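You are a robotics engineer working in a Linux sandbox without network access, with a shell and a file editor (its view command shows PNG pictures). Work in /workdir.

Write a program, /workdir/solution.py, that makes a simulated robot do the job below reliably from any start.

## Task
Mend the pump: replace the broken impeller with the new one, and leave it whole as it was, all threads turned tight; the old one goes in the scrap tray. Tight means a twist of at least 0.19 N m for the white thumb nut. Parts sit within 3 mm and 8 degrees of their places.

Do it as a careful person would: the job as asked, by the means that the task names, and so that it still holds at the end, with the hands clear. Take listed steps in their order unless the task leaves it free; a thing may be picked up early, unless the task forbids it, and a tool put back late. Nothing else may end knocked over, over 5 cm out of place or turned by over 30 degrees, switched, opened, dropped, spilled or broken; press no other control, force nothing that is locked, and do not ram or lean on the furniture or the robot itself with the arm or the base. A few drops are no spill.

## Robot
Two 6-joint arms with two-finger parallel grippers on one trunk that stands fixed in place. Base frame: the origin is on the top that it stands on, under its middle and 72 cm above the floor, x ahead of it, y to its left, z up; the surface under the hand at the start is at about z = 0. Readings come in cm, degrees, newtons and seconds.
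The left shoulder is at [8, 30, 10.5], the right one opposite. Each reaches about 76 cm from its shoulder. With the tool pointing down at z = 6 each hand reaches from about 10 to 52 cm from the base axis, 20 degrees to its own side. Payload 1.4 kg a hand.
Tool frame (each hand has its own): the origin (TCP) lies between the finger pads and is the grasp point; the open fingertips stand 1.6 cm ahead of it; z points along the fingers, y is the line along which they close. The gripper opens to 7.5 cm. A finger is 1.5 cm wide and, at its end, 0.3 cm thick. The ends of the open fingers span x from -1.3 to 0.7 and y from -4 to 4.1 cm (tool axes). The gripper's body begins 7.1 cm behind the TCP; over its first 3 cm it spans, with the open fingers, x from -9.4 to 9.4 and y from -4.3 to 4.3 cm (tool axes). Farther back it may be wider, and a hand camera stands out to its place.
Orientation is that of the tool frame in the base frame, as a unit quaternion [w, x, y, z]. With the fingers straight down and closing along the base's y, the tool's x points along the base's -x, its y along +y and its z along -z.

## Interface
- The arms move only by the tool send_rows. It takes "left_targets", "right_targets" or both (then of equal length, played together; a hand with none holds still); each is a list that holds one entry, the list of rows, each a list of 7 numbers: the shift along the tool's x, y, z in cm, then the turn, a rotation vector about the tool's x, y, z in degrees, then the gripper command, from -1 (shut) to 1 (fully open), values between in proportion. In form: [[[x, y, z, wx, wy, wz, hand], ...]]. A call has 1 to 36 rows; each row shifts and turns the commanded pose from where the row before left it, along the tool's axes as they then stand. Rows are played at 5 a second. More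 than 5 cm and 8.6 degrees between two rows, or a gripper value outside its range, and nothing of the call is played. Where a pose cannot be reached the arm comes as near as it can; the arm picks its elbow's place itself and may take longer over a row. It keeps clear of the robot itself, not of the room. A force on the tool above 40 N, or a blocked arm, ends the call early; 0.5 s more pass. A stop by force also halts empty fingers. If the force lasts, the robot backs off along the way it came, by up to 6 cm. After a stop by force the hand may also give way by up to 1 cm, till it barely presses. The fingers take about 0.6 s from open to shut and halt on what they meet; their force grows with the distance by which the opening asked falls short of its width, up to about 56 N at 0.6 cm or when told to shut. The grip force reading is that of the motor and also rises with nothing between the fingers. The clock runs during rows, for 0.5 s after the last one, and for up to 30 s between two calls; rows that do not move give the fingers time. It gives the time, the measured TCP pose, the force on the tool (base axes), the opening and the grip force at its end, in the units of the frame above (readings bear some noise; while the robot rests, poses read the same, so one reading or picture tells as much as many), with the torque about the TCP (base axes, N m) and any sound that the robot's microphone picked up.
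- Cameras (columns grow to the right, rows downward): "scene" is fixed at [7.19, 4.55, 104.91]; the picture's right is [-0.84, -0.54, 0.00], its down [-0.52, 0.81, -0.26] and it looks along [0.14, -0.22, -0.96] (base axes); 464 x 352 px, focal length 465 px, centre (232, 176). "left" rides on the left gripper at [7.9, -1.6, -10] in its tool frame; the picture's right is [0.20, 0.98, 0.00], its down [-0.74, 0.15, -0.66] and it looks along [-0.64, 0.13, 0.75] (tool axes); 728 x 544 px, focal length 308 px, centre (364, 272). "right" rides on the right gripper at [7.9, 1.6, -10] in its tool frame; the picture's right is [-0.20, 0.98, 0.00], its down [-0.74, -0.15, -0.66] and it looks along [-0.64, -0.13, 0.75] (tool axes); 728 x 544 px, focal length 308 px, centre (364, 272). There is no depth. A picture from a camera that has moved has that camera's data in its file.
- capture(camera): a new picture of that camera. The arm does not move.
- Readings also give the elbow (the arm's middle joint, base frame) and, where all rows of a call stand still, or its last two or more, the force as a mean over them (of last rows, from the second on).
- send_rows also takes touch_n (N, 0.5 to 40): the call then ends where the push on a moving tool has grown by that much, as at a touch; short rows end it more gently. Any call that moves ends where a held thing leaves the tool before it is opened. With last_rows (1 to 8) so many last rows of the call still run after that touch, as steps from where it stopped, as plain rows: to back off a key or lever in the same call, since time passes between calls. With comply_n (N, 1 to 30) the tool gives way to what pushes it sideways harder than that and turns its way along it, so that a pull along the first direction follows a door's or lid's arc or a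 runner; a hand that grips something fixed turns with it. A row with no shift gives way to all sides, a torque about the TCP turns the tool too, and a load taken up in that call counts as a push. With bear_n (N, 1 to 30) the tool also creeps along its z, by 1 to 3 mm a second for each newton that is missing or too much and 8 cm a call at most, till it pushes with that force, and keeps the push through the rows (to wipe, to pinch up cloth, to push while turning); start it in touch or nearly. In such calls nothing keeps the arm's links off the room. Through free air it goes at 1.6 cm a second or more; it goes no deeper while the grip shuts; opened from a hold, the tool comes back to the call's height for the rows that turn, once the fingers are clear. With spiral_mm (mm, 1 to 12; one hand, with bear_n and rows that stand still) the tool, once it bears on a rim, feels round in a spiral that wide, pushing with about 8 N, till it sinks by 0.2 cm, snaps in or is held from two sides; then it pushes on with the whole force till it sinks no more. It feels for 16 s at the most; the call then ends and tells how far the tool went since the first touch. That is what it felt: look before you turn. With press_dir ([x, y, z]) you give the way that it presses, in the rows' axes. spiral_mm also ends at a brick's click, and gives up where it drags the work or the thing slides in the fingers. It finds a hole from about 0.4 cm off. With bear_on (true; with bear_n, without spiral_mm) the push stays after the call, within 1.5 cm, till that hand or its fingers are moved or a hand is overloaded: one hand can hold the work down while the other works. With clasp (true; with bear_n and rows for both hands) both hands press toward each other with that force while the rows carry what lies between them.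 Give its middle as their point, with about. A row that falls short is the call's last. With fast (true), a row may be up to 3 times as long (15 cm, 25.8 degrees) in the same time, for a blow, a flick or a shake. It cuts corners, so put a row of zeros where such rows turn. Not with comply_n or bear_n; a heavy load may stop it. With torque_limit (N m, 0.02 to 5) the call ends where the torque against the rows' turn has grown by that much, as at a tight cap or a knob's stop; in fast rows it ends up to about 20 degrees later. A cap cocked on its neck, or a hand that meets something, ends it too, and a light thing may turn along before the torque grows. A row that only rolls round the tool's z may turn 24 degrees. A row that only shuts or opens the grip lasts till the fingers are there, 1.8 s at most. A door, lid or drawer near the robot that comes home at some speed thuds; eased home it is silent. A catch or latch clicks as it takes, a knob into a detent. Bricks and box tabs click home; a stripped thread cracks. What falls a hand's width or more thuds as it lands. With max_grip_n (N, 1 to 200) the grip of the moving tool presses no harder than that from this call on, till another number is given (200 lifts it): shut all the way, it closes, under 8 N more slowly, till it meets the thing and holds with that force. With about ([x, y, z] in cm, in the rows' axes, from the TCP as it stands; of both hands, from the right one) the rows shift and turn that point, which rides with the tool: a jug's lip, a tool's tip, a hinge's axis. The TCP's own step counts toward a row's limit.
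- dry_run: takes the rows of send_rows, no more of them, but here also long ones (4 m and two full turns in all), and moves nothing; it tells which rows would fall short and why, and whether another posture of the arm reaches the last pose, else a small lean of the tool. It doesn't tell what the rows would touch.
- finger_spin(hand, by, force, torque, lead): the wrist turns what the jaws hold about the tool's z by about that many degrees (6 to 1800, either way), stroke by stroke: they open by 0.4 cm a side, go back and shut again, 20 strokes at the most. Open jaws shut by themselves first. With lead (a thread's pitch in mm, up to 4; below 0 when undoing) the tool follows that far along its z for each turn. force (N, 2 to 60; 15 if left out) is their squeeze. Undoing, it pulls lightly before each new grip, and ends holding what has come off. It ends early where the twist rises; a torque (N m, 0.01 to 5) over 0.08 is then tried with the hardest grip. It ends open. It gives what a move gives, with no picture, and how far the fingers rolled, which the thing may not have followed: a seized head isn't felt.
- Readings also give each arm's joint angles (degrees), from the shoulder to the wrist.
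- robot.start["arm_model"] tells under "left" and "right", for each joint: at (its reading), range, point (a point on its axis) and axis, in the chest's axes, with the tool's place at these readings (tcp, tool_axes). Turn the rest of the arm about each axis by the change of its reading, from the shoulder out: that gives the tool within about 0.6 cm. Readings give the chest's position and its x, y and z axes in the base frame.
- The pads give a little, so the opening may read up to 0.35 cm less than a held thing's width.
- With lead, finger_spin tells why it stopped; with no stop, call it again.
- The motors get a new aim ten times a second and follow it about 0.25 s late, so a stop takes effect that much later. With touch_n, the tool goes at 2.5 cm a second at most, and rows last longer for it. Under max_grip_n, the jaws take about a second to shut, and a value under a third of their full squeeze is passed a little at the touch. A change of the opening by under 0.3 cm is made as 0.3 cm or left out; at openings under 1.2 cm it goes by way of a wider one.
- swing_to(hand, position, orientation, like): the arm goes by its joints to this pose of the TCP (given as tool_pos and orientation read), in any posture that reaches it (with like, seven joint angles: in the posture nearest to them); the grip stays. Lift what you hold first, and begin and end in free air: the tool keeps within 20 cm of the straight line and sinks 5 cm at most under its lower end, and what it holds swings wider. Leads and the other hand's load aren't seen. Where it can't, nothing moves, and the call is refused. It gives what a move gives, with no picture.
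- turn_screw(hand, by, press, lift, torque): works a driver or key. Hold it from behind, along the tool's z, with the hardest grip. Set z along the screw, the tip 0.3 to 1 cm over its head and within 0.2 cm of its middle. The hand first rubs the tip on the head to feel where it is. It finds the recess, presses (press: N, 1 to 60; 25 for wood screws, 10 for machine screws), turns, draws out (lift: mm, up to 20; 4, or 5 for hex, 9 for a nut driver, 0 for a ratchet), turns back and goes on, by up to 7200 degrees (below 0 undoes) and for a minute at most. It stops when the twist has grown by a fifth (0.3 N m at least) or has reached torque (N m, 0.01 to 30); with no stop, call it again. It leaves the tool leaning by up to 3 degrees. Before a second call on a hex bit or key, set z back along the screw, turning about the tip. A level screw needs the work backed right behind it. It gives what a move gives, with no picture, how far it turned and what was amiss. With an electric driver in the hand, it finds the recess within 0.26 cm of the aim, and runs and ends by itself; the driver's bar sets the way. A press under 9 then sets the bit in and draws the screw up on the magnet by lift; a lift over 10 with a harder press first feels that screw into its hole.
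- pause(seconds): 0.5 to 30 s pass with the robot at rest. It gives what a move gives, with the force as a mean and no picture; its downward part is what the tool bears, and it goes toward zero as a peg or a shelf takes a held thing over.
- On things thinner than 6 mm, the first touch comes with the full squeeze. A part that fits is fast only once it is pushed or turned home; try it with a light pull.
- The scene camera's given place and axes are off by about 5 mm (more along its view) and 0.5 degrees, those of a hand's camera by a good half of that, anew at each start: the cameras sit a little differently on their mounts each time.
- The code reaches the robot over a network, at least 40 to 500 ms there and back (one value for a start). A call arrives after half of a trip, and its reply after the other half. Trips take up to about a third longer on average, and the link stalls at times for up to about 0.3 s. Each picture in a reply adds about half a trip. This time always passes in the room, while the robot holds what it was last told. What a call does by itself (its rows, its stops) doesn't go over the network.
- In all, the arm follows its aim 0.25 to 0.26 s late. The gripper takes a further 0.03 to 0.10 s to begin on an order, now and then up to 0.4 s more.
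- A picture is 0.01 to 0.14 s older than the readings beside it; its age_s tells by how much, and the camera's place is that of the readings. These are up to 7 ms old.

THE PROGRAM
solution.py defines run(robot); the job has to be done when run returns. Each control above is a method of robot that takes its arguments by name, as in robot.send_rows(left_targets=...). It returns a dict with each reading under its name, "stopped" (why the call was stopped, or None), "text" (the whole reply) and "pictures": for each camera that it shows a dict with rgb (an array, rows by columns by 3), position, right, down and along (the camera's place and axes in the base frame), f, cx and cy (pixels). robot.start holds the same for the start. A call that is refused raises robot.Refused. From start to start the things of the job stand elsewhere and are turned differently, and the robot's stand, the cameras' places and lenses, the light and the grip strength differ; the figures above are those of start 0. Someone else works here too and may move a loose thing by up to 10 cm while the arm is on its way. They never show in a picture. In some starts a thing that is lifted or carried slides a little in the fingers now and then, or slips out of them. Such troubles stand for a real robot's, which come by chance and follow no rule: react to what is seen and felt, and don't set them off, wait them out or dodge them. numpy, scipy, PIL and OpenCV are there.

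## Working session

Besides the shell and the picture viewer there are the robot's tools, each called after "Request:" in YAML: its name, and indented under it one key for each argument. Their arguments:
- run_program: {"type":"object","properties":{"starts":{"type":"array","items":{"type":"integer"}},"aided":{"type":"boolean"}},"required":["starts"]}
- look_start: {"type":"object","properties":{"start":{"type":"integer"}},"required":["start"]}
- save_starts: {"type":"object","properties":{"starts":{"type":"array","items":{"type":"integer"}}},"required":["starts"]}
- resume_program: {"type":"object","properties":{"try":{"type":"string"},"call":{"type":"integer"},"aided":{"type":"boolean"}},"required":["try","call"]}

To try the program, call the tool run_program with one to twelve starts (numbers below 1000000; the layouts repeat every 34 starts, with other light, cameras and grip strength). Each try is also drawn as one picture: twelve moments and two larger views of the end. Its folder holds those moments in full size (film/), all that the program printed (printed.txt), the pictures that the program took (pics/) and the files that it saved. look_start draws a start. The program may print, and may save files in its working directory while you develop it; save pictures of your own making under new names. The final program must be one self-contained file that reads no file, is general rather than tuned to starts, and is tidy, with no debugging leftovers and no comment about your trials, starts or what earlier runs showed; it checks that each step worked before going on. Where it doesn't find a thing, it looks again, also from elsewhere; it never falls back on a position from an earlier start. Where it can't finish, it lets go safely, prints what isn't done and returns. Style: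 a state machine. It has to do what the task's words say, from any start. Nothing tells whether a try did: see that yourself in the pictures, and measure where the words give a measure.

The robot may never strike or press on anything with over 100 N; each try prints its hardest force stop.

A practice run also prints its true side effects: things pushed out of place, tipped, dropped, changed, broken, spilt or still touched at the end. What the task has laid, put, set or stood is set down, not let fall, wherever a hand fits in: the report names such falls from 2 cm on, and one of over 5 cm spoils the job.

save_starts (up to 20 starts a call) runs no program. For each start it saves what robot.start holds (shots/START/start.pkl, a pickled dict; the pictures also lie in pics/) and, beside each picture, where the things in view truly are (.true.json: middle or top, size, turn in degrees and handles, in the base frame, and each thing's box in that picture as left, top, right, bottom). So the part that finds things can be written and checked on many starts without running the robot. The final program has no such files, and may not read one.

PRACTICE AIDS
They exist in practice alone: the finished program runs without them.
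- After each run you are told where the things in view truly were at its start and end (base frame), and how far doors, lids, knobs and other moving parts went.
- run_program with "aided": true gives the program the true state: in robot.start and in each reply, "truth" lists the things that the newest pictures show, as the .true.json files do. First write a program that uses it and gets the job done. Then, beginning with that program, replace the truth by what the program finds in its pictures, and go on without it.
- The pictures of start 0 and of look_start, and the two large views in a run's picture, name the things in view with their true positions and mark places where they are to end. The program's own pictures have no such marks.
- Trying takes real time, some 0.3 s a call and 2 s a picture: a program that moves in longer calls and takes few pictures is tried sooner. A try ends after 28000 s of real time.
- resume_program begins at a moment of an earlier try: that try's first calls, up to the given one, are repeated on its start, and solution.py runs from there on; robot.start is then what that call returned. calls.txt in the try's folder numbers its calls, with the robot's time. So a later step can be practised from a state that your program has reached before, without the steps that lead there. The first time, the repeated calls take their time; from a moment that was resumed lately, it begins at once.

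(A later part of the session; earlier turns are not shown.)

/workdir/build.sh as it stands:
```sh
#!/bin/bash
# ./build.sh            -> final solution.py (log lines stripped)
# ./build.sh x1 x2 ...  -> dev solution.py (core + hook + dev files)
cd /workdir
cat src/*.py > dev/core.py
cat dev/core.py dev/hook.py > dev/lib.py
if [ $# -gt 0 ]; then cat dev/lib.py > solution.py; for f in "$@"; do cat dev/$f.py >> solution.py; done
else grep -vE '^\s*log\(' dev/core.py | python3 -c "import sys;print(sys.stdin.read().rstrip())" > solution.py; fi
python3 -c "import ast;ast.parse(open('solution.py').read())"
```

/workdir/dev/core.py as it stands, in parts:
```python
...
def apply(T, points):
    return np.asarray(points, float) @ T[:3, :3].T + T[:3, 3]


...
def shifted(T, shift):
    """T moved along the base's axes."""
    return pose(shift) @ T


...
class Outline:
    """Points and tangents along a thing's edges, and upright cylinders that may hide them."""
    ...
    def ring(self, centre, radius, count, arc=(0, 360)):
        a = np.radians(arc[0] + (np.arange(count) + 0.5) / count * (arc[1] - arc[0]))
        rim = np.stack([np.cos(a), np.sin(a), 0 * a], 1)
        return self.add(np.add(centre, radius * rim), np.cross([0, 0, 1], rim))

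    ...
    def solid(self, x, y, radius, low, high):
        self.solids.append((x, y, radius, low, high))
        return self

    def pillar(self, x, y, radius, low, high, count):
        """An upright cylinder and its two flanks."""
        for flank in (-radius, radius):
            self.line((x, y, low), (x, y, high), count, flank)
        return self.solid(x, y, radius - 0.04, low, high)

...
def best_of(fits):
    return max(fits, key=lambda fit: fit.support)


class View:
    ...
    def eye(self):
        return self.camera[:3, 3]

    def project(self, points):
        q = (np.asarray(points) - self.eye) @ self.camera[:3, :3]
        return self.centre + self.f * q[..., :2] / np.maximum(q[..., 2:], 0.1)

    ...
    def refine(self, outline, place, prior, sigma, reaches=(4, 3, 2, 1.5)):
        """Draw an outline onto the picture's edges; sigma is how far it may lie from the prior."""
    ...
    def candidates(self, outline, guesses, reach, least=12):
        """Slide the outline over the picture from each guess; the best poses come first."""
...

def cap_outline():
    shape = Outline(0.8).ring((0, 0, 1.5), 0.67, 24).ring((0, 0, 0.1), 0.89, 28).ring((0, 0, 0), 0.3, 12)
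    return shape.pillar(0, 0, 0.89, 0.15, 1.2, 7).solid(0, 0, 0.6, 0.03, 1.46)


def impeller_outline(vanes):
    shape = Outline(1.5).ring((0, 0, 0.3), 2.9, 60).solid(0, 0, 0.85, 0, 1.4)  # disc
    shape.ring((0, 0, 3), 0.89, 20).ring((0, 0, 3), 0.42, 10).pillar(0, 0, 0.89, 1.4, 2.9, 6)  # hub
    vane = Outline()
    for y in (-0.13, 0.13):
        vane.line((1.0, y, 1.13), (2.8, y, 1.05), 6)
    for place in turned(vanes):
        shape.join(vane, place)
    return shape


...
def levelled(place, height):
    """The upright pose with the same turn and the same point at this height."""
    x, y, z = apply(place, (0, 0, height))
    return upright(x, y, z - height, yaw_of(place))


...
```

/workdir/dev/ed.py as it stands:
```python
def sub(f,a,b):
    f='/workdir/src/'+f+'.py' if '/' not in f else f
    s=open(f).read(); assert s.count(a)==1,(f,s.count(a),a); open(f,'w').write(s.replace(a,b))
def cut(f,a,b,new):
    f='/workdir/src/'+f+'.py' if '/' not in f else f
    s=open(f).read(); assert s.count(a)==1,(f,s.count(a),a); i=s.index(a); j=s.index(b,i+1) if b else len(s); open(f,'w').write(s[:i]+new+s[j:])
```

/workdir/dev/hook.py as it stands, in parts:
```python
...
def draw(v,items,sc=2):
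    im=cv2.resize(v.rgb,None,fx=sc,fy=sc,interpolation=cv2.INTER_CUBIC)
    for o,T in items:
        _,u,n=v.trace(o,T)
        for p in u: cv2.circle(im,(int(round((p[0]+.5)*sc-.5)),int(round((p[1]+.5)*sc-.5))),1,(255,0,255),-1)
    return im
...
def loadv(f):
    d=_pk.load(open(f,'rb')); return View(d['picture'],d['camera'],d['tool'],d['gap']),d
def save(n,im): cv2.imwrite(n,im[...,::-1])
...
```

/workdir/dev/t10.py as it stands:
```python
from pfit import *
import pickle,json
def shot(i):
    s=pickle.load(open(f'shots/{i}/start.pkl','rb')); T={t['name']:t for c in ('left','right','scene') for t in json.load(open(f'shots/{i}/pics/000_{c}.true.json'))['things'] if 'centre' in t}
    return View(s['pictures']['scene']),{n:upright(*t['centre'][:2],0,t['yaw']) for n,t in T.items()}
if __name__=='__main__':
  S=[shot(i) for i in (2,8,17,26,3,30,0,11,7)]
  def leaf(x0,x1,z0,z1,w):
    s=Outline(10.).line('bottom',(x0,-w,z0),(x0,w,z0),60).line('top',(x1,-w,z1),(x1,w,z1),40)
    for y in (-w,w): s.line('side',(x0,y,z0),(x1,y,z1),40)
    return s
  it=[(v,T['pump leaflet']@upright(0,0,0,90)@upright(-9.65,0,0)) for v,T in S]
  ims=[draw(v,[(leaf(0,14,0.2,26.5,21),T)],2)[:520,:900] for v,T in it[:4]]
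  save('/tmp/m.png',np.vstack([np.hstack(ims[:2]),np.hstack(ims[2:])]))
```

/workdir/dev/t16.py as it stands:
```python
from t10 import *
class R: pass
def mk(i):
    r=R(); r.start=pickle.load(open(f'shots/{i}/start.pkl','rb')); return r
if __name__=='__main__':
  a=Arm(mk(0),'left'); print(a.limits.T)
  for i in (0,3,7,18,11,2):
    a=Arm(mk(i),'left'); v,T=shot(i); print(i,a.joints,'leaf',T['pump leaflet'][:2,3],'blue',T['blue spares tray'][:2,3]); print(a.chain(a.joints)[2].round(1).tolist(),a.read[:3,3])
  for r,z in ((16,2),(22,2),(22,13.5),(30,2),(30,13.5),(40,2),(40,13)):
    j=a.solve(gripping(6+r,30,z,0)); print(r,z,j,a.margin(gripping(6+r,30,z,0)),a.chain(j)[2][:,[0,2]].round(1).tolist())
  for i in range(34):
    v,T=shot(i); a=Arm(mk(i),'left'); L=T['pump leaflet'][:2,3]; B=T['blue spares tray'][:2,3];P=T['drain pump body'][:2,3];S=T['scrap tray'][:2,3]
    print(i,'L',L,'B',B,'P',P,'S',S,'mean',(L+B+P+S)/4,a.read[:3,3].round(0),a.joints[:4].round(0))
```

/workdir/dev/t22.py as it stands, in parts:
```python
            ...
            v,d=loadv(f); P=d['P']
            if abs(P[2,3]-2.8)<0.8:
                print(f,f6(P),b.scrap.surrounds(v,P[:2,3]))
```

```bash
cd /workdir && sed -i 's/^class R: pass/class R: Refused=type("Refused",(Exception,),{})/' dev/t16.py && python3 dev/t22.py
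```

```text
  #219   warmth (2.21, 0.69)
v222_cap 0.5740740740740741 0.46407196826315444 54 (39.20 -41.53 -0.14 | -0.0 -0.0 -179.7) True 0.21865344047546387
  #219   made out [(0.42, 0, array([ 39.1, -41.5])), (0.35, 90, array([ 38.5, -42. ])), (0.27, 90, array([ 39.6, -41.6])), (0.26, 90, array([ 39.4, -41.9])), (0.22, 180, array([ 39. , -41.5])), (0.0, 90, array([ 40.6, -46.6]))]
  #219   warmth (2.21, 0.69)
0.5555555555555556 (39.08 -41.46 -0.00 | 0.0 -0.0 -179.7) 0.33640456199645996
  #219   warmth (1.89, 0.66)
v224_cap 0.5555555555555556 0.4432158071060612 54 (38.99 -41.44 -0.14 | 0.0 0.0 -179.7) True 0.1361682415008545
  #219   made out [(0.39, 0, array([ 38.9, -41.3])), (0.35, 90, array([ 38.4, -42. ])), (0.31, 180, array([ 38.8, -41.2])), (0.27, 90, array([ 39.1, -41.7])), (0.25, 90, array([ 39.2, -41.6])), (0.22, 90, array([ 41.6, -44.6]))]
  #219   warmth (1.84, 0.66)
0.5535714285714286 (38.45 -42.01 0.89 | -90.0 90.0 61.2) 0.2519388198852539
210 1.1020710468292236 28.97970274742537
-19.339159832802927 [-33, -28, -23, -18, -13, -8, -3, 2, 7, 12, 17, 22, 27, 32, 37, 42] 1.220571517944336
```

```bash
cd /workdir && ls runs/017_*/v*cap*.pkl runs/017_start[78]/v*seated.pkl | tr '\n' ' '; cat > /tmp/c.py <<'E'
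import sys; sys.path.insert(0,'dev')
from t22 import *
fs=sorted(glob.glob('runs/017_*/v*_cap.pkl'))[:9]+['runs/017_start7/v236_seated.pkl','runs/017_start8/v199_seated.pkl','runs/017_start18/v229_seated.pkl']
ims=[]
for f in fs:
    v,d=loadv(f); o=cap_outline(); im=draw(v,[(o,d['P'])],4); raw=draw(v,[],4)
    c=(v.project(apply(d['P'],o.middle))*4).astype(int); h=150
    ims.append(im[c[1]-h:c[1]+h,c[0]-h:c[0]+h])
while len(ims)%4: ims.append(0*ims[0])
save('/tmp/m.png',np.vstack([np.hstack(ims[i:i+4]) for i in range(0,len(ims),4)]))
E
python3 /tmp/c.py
```

```text
runs/017_start18/v159_cap.pkl runs/017_start18/v213_cap.pkl runs/017_start18/v215_cap.pkl runs/017_start2/v157_cap.pkl runs/017_start2/v222_cap.pkl runs/017_start2/v224_cap.pkl runs/017_start7/v169_cap.pkl runs/017_start7/v213_seated.pkl runs/017_start7/v216_cap.pkl runs/017_start7/v220_cap.pkl runs/017_start7/v222_cap.pkl runs/017_start7/v236_seated.pkl runs/017_start7/v260_seated.pkl runs/017_start7/v309_seated.pkl runs/017_start8/v143_cap.pkl runs/017_start8/v177_seated.pkl runs/017_start8/v180_cap.pkl runs/017_start8/v184_cap.pkl runs/017_start8/v186_cap.pkl runs/017_start8/v199_seated.pkl runs/017_start8/v224_seated.pkl runs/017_start8/v286_seated.pkl runs/017_start8/v347_seated.pkl runs/017_start8/v407_seated.pkl 
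```

View /tmp/m.png

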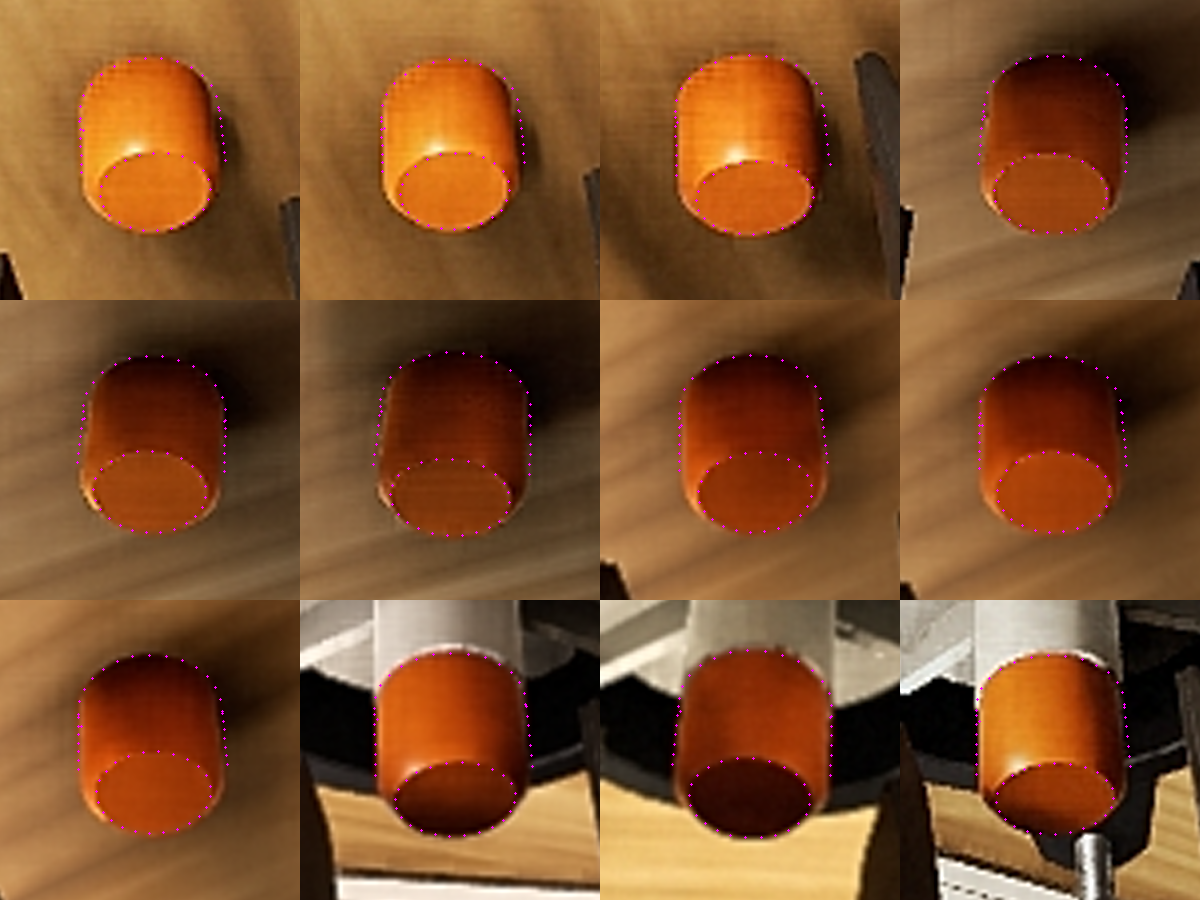

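```bash
cd /workdir && cat > /tmp/c.py <<'E'
import sys; sys.path.insert(0,'dev')
from t22 import *
fs=sorted(glob.glob('runs/017_*/v*_cap.pkl'))+glob.glob('runs/018_*/v*_cap.pkl')
se=['runs/017_start7/v236_seated.pkl','runs/017_start8/v199_seated.pkl','runs/017_start18/v229_seated.pkl']
D=[]
for f in fs+se:
    v,d=loadv(f); P=levelled(d['P'],0.8)
    if f in fs:
        m=apply(P,(0,0,.8)); m2=v.eye+(m-v.eye)*(0.8-v.eye[2])/(m-v.eye)[2]; P=shifted(P,m2-m)
    D.append((v,P))
def shape(p):
    r,rf,zf,rt,zs=p
    s=Outline(0.8).ring((0,0,1.5),rt,24).ring((0,0,zf),rf,28).pillar(0,0,r,zf+0.05,zs,7)
    s.solids=[(0,0,min(r,rf)-0.04,zf+0.05,zs)]
    return s
def ev(p):
    o=shape(p); F=[best_of([v.refine(o,s,P,(1,1,0.1,0.3,0.3,1)) for s in v.candidates(o,[P],6)+[P]]) for v,P in D]
    return np.mean([f.support for f in F]),np.array([f.score for f in F])
p=np.array([0.89,0.89,0.1,0.67,1.2]); best=ev(p); print(best)
for step in (0.04,0.02,0.01):
  for rep in range(2):
    for i in range(4):
        for s in (step,-step):
            q=p.copy(); q[i]+=s; e=ev(q)
            if e[0]>best[0]: p,best=q,e
  print(p,best)
E
python3 /tmp/c.py
```

```text
(np.float64(0.48689162514994655), array([0.64, 0.7 , 0.57, 0.59, 0.63, 0.61, 0.67, 0.56, 0.63, 0.59, 0.54, 0.44, 0.61, 0.5 , 0.56, 0.54, 0.87, 0.96, 0.8 ]))
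[0.81 0.81 0.02 0.67 1.2 ] (np.float64(0.5891757172856945), array([0.62, 0.62, 0.56, 0.8 , 0.91, 0.78, 0.91, 0.87, 0.91, 0.93, 0.93, 0.87, 0.89, 0.8 , 0.93, 0.81, 0.8 , 0.74, 0.71]))
[0.81 0.81 0.02 0.67 1.2 ] (np.float64(0.5891757172856945), array([0.62, 0.62, 0.56, 0.8 , 0.91, 0.78, 0.91, 0.87, 0.91, 0.93, 0.93, 0.87, 0.89, 0.8 , 0.93, 0.81, 0.8 , 0.74, 0.71]))
[0.81 0.81 0.02 0.67 1.2 ] (np.float64(0.5891757172856945), array([0.62, 0.62, 0.56, 0.8 , 0.91, 0.78, 0.91, 0.87, 0.91, 0.93, 0.93, 0.87, 0.89, 0.8 , 0.93, 0.81, 0.8 , 0.74, 0.71]))
```

```bash
cd /workdir && python3 - <<'E'
import sys; sys.path.insert(0,'dev')
from ed import *
cut('c_shapes','def cap_outline','def impeller_outline','''def cap_outline():
    shape = Outline(0.75).ring((0, 0, 1.5), 0.67, 24).ring((0, 0, 0.02), 0.825, 28).ring((0, 0, 0.02), 0.3, 12)
    return shape.pillar(0, 0, 0.825, 0.06, 1.25, 7).solid(0, 0, 0.62, 1.2, 1.46)


''')
E
./build.sh blob exp xa && sed -i 's/abs(P\[2,3\]-2.8)<0.8/2<P[2,3]<4 and "old" in " ".join(glob.glob(f"runs\/017_start{run}\/v{int(f.split("\/v")[1][:3])+k:03d}_*.pkl").__repr__() for k in range(6))/' dev/t22.py && python3 dev/t22.py
```

```text
  #219   warmth (2.21, 0.69)
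v222_cap 0.8703703703703703 0.673176360626539 54 (39.20 -41.54 -0.14 | -0.0 -0.0 -179.7) True 0.19035625457763672
  #219   made out [(0.64, 0, array([ 39.1, -41.5])), (0.43, 90, array([ 38.5, -42.1])), (0.36, 90, array([ 39.6, -41.8])), (0.35, 90, array([ 39.6, -41.7])), (0.35, 180, array([ 39. , -41.4])), (0.13, 90, array([ 44.7, -42.6]))]
  #219   warmth (2.2, 0.69)
0.8888888888888888 (39.09 -41.47 -0.01 | -0.0 -0.0 -179.7) 0.3235657215118408
  #219   warmth (1.89, 0.66)
v224_cap 0.7592592592592593 0.582571952660462 54 (39.00 -41.44 -0.15 | 0.0 0.0 -179.7) True 0.1393578052520752
  #219   made out [(0.48, 0, array([ 38.9, -41.3])), (0.44, 90, array([ 38.4, -42.1])), (0.39, 90, array([ 39.2, -41.6])), (0.37, 90, array([ 39.2, -41.6])), (0.27, 180, array([ 38.7, -41.2])), (0.26, 90, array([ 40. , -39.2]))]
  #219   warmth (1.88, 0.66)
0.6481481481481481 (38.88 -41.35 -0.01 | 0.0 -0.0 -179.7) 0.2579317092895508
210 1.0933468341827393 28.97970274742537
-19.339159832802927 [-33, -28, -23, -18, -13, -8, -3, 2, 7, 12, 17, 22, 27, 32, 37, 42] 1.2089850902557373
```

```bash
cd /workdir; ls; wc -l src/*.py; cat dev/exp.py
```

```text
build.sh
dev
old
pics
runs
shots
solution.py
src
start0
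  112 src/a_geometry.py
  315 src/b_vision.py
   83 src/c_shapes.py
  207 src/d_arm.py
  255 src/e_bench.py
  199 src/f1_mover.py
  239 src/f2_handler.py
  275 src/f3_fitter.py
  241 src/g_job.py
 1926 total
def tip(w,part):
    w.approach(part,False); m=pose(part.outline.middle)
    part.place=part.place@m@pose(turn=(0,180,0))@inv(m)
    w.see_part=lambda p:None
    try: w.turn_over(part)
    finally: del w.see_part
def lose(job,part,dx,dy):
    part.place=shifted(part.place,(dx,dy,0)); part.lost=part.fallen=True; job.put_in_order()
def experiment(job,robot):
    b,w=job.bench,job.main
    def t1(): tip(w,b.nuts[0]); lose(job,b.nuts[0],6,-5); job.fetch(b.nuts[0],w); w.lay_down()
    def t2(): tip(w,b.cap); lose(job,b.cap,-6,5); job.fetch(b.cap,w); w.lay_down()
    def t3(): tip(w,b.nuts[2]); tip(w,b.nuts[2]); lose(job,b.nuts[2],-3,3); job.fetch(b.nuts[2],w); w.lay_down()
    def t4(): tip(w,b.cap); tip(w,b.cap); lose(job,b.cap,3,3); job.fetch(b.cap,w); w.lay_down()
    def t5(): lose(job,b.new,-4,8); lose(job,b.cover,-4,8); lose(job,b.old,4,4)
    def t6(): job.survey(); job.get_ready()
    for t in (t1,t2,t3,t4,t5,t6):
        print('==',t.__name__); checkpoint(job,t.__name__)
        try: t()
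        except Trouble as e:
            print(t.__name__,'TROUBLE',e)
            try: job.back_off(); w.load and w.lay_down()
            except Trouble as e: print('  again',e)
            for p in b.parts: p.lost=False
    checkpoint(job,'end')
```

```bash
cd /workdir; cat src/a_geometry.py src/b_vision.py
```

```text
from contextlib import suppress
from functools import cached_property
from itertools import product
from typing import NamedTuple

import cv2
import numpy as np
from scipy.spatial.distance import cdist
from scipy.spatial.transform import Rotation


# ---------------------------------------------------------------- geometry
# Lengths are in cm, angles in degrees, poses are 4 x 4 matrices.

def pose(position=(0, 0, 0), turn=(0, 0, 0)):
    """The pose with this position and this rotation vector."""
    T = np.eye(4)
    T[:3, :3] = Rotation.from_rotvec(np.radians(turn)).as_matrix()
    T[:3, 3] = position
    return T


def upright(x, y, z, yaw=0.0):
    return pose((x, y, z), (0, 0, yaw))


def inv(T):
    out = np.eye(4)
    out[:3, :3] = T[:3, :3].T
    out[:3, 3] = -T[:3, :3].T @ T[:3, 3]
    return out


def apply(T, points):
    return np.asarray(points, float) @ T[:3, :3].T + T[:3, 3]


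def turn_of(T):
    return np.degrees(Rotation.from_matrix(T[:3, :3]).as_rotvec())


def yaw_of(T):
    return float(np.degrees(np.arctan2(T[1, 0] - T[0, 1], T[0, 0] + T[1, 1])))


def tilt_of(T):
    return float(np.degrees(np.arccos(np.clip(T[2, 2], -1, 1))))


def wrap(angle, period=360.0):
    return (angle + period / 2) % period - period / 2


def bearing(vector):
    return float(np.degrees(np.arctan2(vector[1], vector[0])))


def polar(radius, angle):
    return radius * np.array([np.cos(np.radians(angle)), np.sin(np.radians(angle))])


def shifted(T, shift):
    """T moved along the base's axes."""
    return pose(shift) @ T


def displaced(T, step, about):
    """T shifted by step[:3] and turned by step[3:], in the base's axes, about one of its own points."""
    point = apply(T, about)
    return pose(point + step[:3], step[3:]) @ pose(-point) @ T


def displacement(A, B, about):
    """The step by which A is displaced to B."""
    return np.concatenate([apply(B, about) - apply(A, about), turn_of(B @ inv(A))])


def offset(A, B):
    """Shift and turn that take A to B, in A's axes."""
    D = inv(A) @ B
    return np.concatenate([D[:3, 3], turn_of(D)])


def norm(vector):
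    return float(np.linalg.norm(vector))


FLIP = pose(turn=(0, 180, 0))


def pointing_down(x, y, z, yaw):
    """A tool pose with the fingers down; the hand's camera looks out along the bearing yaw."""
    return upright(x, y, z, yaw) @ FLIP


def leaning(lean):
    """The tool leaning out by this angle, with its pads round the z axis and its tips at z = 0."""
    c, s = polar(1, lean)
    return pose((-0.1 * c - 1.1 * s, 0, 1.6 * c + max(0.6 * s, -0.45 * s)), (0, -lean, 0)) @ FLIP


def gripping(x, y, z, yaw, lean=15):
    """A tool pose with the pads round the upright line (x, y) and the tips at height z.

    The usual lean keeps the fingers' slanted backs clear of the pump and eases the wrist.
    """
    return upright(x, y, z, yaw) @ leaning(lean)


LEANING = gripping(0, 0, 0, 0)


# ---------------------------------------------------------------- outlines in pictures

class Outline:
    """Points and tangents along a thing's edges, and upright cylinders that may hide them."""

    def __init__(self, middle=0.0):
        self.points = np.zeros((0, 3))
        self.tangents = np.zeros((0, 3))
        self.flanks = np.zeros(0)  # how far a point stands aside from its axis, as seen by the eye
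        self.solids = []
        self.middle = np.array([0, 0, middle], float)

    @property
    def size(self):
        return float(np.linalg.norm(self.points - self.middle, axis=1).mean())

    def add(self, points, tangents, flanks=0.0):
        self.points = np.vstack([self.points, points])
        self.tangents = np.vstack([self.tangents, tangents])
        self.flanks = np.concatenate([self.flanks, np.zeros(len(points)) + flanks])
        return self

    def ring(self, centre, radius, count, arc=(0, 360)):
        a = np.radians(arc[0] + (np.arange(count) + 0.5) / count * (arc[1] - arc[0]))
        rim = np.stack([np.cos(a), np.sin(a), 0 * a], 1)
        return self.add(np.add(centre, radius * rim), np.cross([0, 0, 1], rim))

    def line(self, a, b, count, flank=0.0):
        a, b = np.array(a, float), np.array(b, float)
        t = (np.arange(count)[:, None] + 0.5) / count
        return self.add(a + t * (b - a), np.tile((b - a) / norm(b - a), (count, 1)), flank)

    def box(self, x0, x1, y0, y1, z, spacing, corner=0.0):
        for y in (y0, y1):
            self.line((x0 + corner, y, z), (x1 - corner, y, z), int((x1 - x0) / spacing))
        for x in (x0, x1):
            self.line((x, y0 + corner, z), (x, y1 - corner, z), int((y1 - y0) / spacing))
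        return self

    def solid(self, x, y, radius, low, high):
        self.solids.append((x, y, radius, low, high))
        return self

    def pillar(self, x, y, radius, low, high, count):
        """An upright cylinder and its two flanks."""
        for flank in (-radius, radius):
            self.line((x, y, low), (x, y, high), count, flank)
        return self.solid(x, y, radius - 0.04, low, high)

    def join(self, other, place, edges=True):
        if edges:
            self.add(apply(place, other.points), other.tangents @ place[:3, :3].T, other.flanks)
        for x, y, radius, low, high in other.solids:
            x, y, z = apply(place, (x, y, 0))
            self.solid(x, y, radius, low + z, high + z)
        return self

    def seen_from(self, eye):
        sight = eye[:2] - self.points[:, :2]
        reach = np.maximum(np.linalg.norm(sight, axis=1), 1e-6)
        sine = np.clip(self.flanks / reach, -1, 1)[:, None]
        aside = (sight[:, ::-1] * (-1, 1) * np.sqrt(1 - sine ** 2) + sight * sine) / reach[:, None]
        return self.points + np.pad(aside * self.flanks[:, None], ((0, 0), (0, 1)))


def behind_cylinders(points, eye, solids):
    sight = eye - points
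    hidden = np.zeros(len(points), bool)
    flat = sight[:, :2]
    rise = np.where(np.abs(sight[:, 2]) < 1e-6, 1e-6, sight[:, 2])
    for x, y, radius, low, high in solids:
        levels = (low - points[:, 2]) / rise, (high - points[:, 2]) / rise
        first, last = np.maximum(np.minimum(*levels), 0.003), np.minimum(np.maximum(*levels), 1.0)
        start = points[:, :2] - (x, y)
        t = -(start * flat).sum(1) / ((flat * flat).sum(1) + 1e-9)
        t = np.clip(t, first, np.maximum(first, last))
        hidden |= (last > first) & (np.linalg.norm(start + t[:, None] * flat, axis=1) < radius)
    return hidden


def behind_fingers(points, eye, gap):
    """Which points (tool axes) the fingers or the gripper's body hide from the eye."""
    hidden = np.zeros(len(points), bool)
    sight = eye - points
    pieces = [[(0, 0, 1, -6.3), (1, 0, 0, 1.5)]]
    for side in (-1, 1):
        common = [(1, 0, 0, 0.7), (0, -side, 0, 0.05 - gap / 2), (0, 0, 1, 1.7), (-1, 0, 0.95, 2.1)]
        pieces.append(common + [(0, side, 0.2, gap / 2 + 0.66)])
        pieces.append(common + [(0, side, 0.43, gap / 2 + 0.36), (0, 0, 1, -0.8)])
    for planes in pieces:
        planes = np.array(planes, float)
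        room = planes[:, 3] - points @ planes[:, :3].T
        rate = sight @ planes[:, :3].T
        t = room / np.where(np.abs(rate) < 1e-9, 1e-9, rate)
        enter = np.where(rate < 0, t, 0).max(1)
        leave = np.where(rate >= 0, t, 1).min(1)
        hidden |= leave > np.maximum(enter, 0) + 0.002
    return hidden


class Fit(NamedTuple):
    place: np.ndarray
    count: int      # of the outline's points that are in view
    score: float    # the share of them that lie on edges
    support: float  # the same, weighted by how near and clear the edges are


def best_of(fits):
    return max(fits, key=lambda fit: fit.support)


class View:
    """A picture with its camera's pose; for a hand's camera also the tool's pose and opening."""

    def __init__(self, picture, camera=None, tool=None, gap=None):
        self.rgb = np.ascontiguousarray(picture["rgb"])
        self.camera = camera_pose(picture) if camera is None else camera
        self.tool, self.gap = tool, gap
        self.f = picture["f"]
        self.centre = np.array([picture["cx"], picture["cy"]]) - 0.5
        self.size = np.array(self.rgb.shape[1::-1])

    @cached_property
    def smooth(self):
        return cv2.GaussianBlur(self.rgb.astype(np.float32), (0, 0), 0.8)

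    @cached_property
    def slopes(self):
        toned = 16 * np.sqrt(self.smooth + 12)
        return cv2.Sobel(toned, cv2.CV_32F, 1, 0) / 8, cv2.Sobel(toned, cv2.CV_32F, 0, 1) / 8

    @property
    def eye(self):
        return self.camera[:3, 3]

    def project(self, points):
        q = (np.asarray(points) - self.eye) @ self.camera[:3, :3]
        return self.centre + self.f * q[..., :2] / np.maximum(q[..., 2:], 0.1)

    def ray(self, pixels):
        q = (np.asarray(pixels, float) - self.centre) / self.f
        return np.concatenate([q, np.ones(q.shape[:-1] + (1,))], -1) @ self.camera[:3, :3].T

    def shows(self, points):
        """Which points lie in the picture and clear of the hand."""
        pixels = self.project(points)
        seen = ((pixels > 3) & (pixels < self.size - 4)).all(1)
        if self.tool is not None:
            back = inv(self.tool)
            seen &= ~behind_fingers(apply(back, points), apply(back, self.eye), self.gap)
        return seen

    def hues(self, points):
        """The logarithms of red to green and of blue to green at a list or grid of points."""
        pixels = self.project(points).astype(np.float32)
        colours = np.log(cv2.remap(self.smooth, pixels.reshape(len(pixels), -1, 2), None, cv2.INTER_LINEAR) + 10)
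        return (colours[..., ::2] - colours[..., 1:2]).reshape(pixels.shape)

    def trace(self, outline, place):
        """The visible points of an outline: their places, pixels and normals in the picture."""
        eye = apply(inv(place), self.eye)
        points = outline.seen_from(eye)
        seen = self.shows(apply(place, points)) & ~behind_cylinders(points, eye, outline.solids)
        points = points[seen]
        pixels = self.project(apply(place, points))
        along = self.project(apply(place, points + 0.01 * outline.tangents[seen])) - pixels
        along /= np.linalg.norm(along, axis=1, keepdims=True) + 1e-12
        return points, pixels, along[:, ::-1] * (-1, 1)

    @cached_property
    def edge_maps(self):
        """For twelve directions: how clear an edge lies within a pixel or two."""
        gx, gy = self.slopes
        xx, yy, xy = (gx * gx).mean(2), (gy * gy).mean(2), (gx * gy).mean(2)
        maps = []
        for angle in range(0, 180, 15):
            c, s = polar(1, angle).astype(np.float32)
            across = np.maximum(c * c * xx + 2 * c * s * xy + s * s * yy, 0)
            edge = np.maximum(np.sqrt(across) - 1.5 * np.sqrt(np.maximum(xx + yy - across, 0)), 0)
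            edge = cv2.dilate(edge / (edge + 3.5), np.ones((3, 3), np.uint8))
            maps.append(cv2.GaussianBlur(edge, (0, 0), 1.5))
        return np.array(maps)

    def nearest_edges(self, pixels, normals, reach):
        """How far along each normal the likeliest edge lies, and how clear it is (0 to 1)."""
        steps = np.arange(-reach - 0.5, reach + 0.51, 0.5)
        grid = (pixels[:, None] + steps[:, None] * normals[:, None]).astype(np.float32)
        gx, gy = (cv2.remap(g, grid, None, cv2.INTER_CUBIC) for g in self.slopes)
        nx, ny = normals[:, 0, None, None], normals[:, 1, None, None]
        across = np.sqrt(((gx * nx + gy * ny) ** 2).mean(2))
        along = np.sqrt(((gy * nx - gx * ny) ** 2).mean(2))
        mid = across[:, 1:-1]
        peak = (mid >= across[:, :-2]) & (mid > across[:, 2:]) & (mid > 2 * along[:, 1:-1]) & (mid > 1.2)
        merit = peak * mid / (mid + 5) * np.exp(-(steps[1:-1] / reach) ** 2)
        best, rows = merit.argmax(1) + 1, np.arange(len(pixels))
        a, b, c = (across[rows, best + k] for k in (-1, 0, 1))
        between = np.clip(0.5 * (a - c) / (a - 2 * b + c - 1e-9), -1, 1)
        return steps[best] + 0.5 * between, (merit.max(1) > 0) * b / (b + 5)

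    def refine(self, outline, place, prior, sigma, reaches=(4, 3, 2, 1.5)):
        """Draw an outline onto the picture's edges; sigma is how far it may lie from the prior."""
        stiffness = 1 / np.square(sigma)
        small = np.array([1e-3] * 3 + [1e-2] * 3)
        for reach in reaches:
            points, pixels, normals = self.trace(outline, place)
            if len(points) < 8:
                break
            away, weight = self.nearest_edges(pixels, normals, reach)
            goal = pixels + away[:, None] * normals

            def miss(T):
                return ((self.project(apply(T, points)) - goal) * normals).sum(1)

            slope = np.stack([(miss(displaced(place, d, outline.middle)) - miss(place)) / d.sum()
                              for d in np.diag(small)], 1)
            for _ in range(4):
                error = miss(place)
                w = weight / (1 + (error / (0.35 * reach)) ** 2) ** 2
                drift = displacement(prior, place, outline.middle)
                step = np.linalg.solve(slope.T @ (slope * w[:, None]) + np.diag(stiffness),
                                       -slope.T @ (w * error) - stiffness * drift)
                place = displaced(place, step, outline.middle)
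        return self.judge(outline, place)

    def judge(self, outline, place):
        _, pixels, normals = self.trace(outline, place)
        if len(pixels) < 8:
            return Fit(place, 0, 0.0, 0.0)
        away, weight = self.nearest_edges(pixels, normals, 1.5)
        score = float(np.mean((weight > 0) & (np.abs(away) < 1.0)))
        return Fit(place, len(pixels), score, float(np.mean(np.sqrt(weight) * np.exp(-away ** 2))))

    def candidates(self, outline, guesses, reach, least=12):
        """Slide the outline over the picture from each guess; the best poses come first."""
        reach, stride = int(reach), 2 if reach > 20 else 1
        maps = np.pad(self.edge_maps, ((0, 0), (reach, reach), (reach, reach)))
        found = []
        for guess in guesses:
            _, pixels, normals = self.trace(outline, guess)
            if len(pixels) < 12:
                continue
            bins = np.round(np.arctan2(normals[:, 1], normals[:, 0]) * 12 / np.pi).astype(int) % 12
            total = sum(maps[k, y:y + 2 * reach + 1:stride, x:x + 2 * reach + 1:stride]
                        for k, (x, y) in zip(bins, np.round(pixels).astype(int))) / max(len(pixels), least)
            row, column = np.unravel_index(total.argmax(), total.shape)
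            middle = apply(guess, outline.middle)
            ray = self.ray(self.project(middle) + stride * np.array([column, row]) - reach)
            moved = self.eye + ray * (middle - self.eye)[2] / min(ray[2], -1e-3)
            found.append((float(total[row, column]), shifted(guess, moved - middle)))
        return [place for _, place in sorted(found, key=lambda item: -item[0])]

    def find(self, outline, prior, sigma, reach, variants=((0,) * 6,), tries=4):
        """The best fit of an outline within reach pixels of the prior and its variants."""
        guesses = [displaced(prior, np.array(v, float), outline.middle) for v in variants]
        starts = self.candidates(outline, guesses, reach)[:tries]
        if 0 < reach < 20:
            starts.append(prior)
        fits = [self.refine(outline, start, prior, sigma) for start in starts]
        return self.polish(outline, best_of(fits or [self.judge(outline, prior)]), prior, sigma)

    def polish(self, outline, fit, prior, sigma):
        """Start afresh from poses close to a fit for as long as that finds a better one."""
        hop = np.minimum([0, 0, 0.3] + [7 / outline.size] * 3, sigma)
        hops = np.vstack([np.diag(hop)[2:], hop * [(0, 0, a, b, c, 0) for a in (-1, 0, 1) for b in (-1, 1) for c in (-1, 1)],
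                          -np.diag(hop)[2:]])
        for _ in range(4):
            starts = self.candidates(outline, [displaced(fit.place, step, outline.middle) for step in hops], 5)[:5]
            better = best_of([fit] + [self.refine(outline, start, prior, sigma, (2.5, 2, 1.5)) for start in starts])
            if better.support < fit.support + 0.005:
                break
            fit = better
        return fit

    def locate(self, outline, prior, least, turns=(0,)):
        """Fit a level thing near its prior pose; the search widens while the fit scores under least."""
        fit = self.find(outline, prior, (1, 1, 0.3, 1.5, 1.5, 4), 14, spread_over(yaw=turns), 6)
        for reach, heights, tilts in ((60, (-0.6, 0, 0.6), (-1.5, 1.5)),
                                      (130, np.linspace(-1.4, 1.4, 5), (-4.5, -1.5, 1.5, 4.5))):
            if fit.score < least:
                steps = spread_over(heights, tilts, turns if len(turns) > 1 else (-4, 0, 4))
                fit = best_of([fit, self.find(outline, prior, (3, 3, heights[-1], 5, 5, 5), reach, steps, 10)])
        return fit

    def hunt(self, outline, spots, spacing, attitudes, sigma, tries, alike=12):
        """Fits anywhere near the spots, in any of the attitudes and no more than alike in one place; the best first."""
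        guesses = [shifted(attitude, spot) for spot in spots for attitude in attitudes]
        reach = min(0.6 * spacing * self.f / min(norm(self.eye - spot) for spot in spots), 60)
        starts, middles = [], np.zeros((0, 3))
        for start in self.candidates(outline, guesses, reach, 0.4 * len(outline.points)):
            middle = apply(start, outline.middle)
            if len(starts) < tries and (np.linalg.norm(middles - middle, axis=1) < 1.5).sum() < alike:
                starts, middles = starts + [start], np.vstack([middles, middle])
        return sorted((self.refine(outline, start, start, sigma) for start in starts), key=lambda fit: -fit.support)


def grid(xs, ys, spacing):
    """Points on the table."""
    return [np.array([x, y, 0.0]) for x in np.arange(xs[0], xs[1] + 0.1, spacing)
            for y in np.arange(ys[0], ys[1] + 0.1, spacing)]


def turned(yaws):
    return [upright(0, 0, 0, yaw) for yaw in yaws]


def camera_pose(picture):
    axes = np.array([picture["right"], picture["down"], picture["along"]], float).T
    return pose(picture["position"], np.degrees(Rotation.from_matrix(axes).as_rotvec()))


def spread_over(z=(0,), tilt=(0,), yaw=(0,)):
    """Steps for View.find: every mix of these heights, tilts and turns."""
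    return [(0, 0, dz, a, b, c) for dz in z for a in tilt for b in tilt for c in yaw]
```

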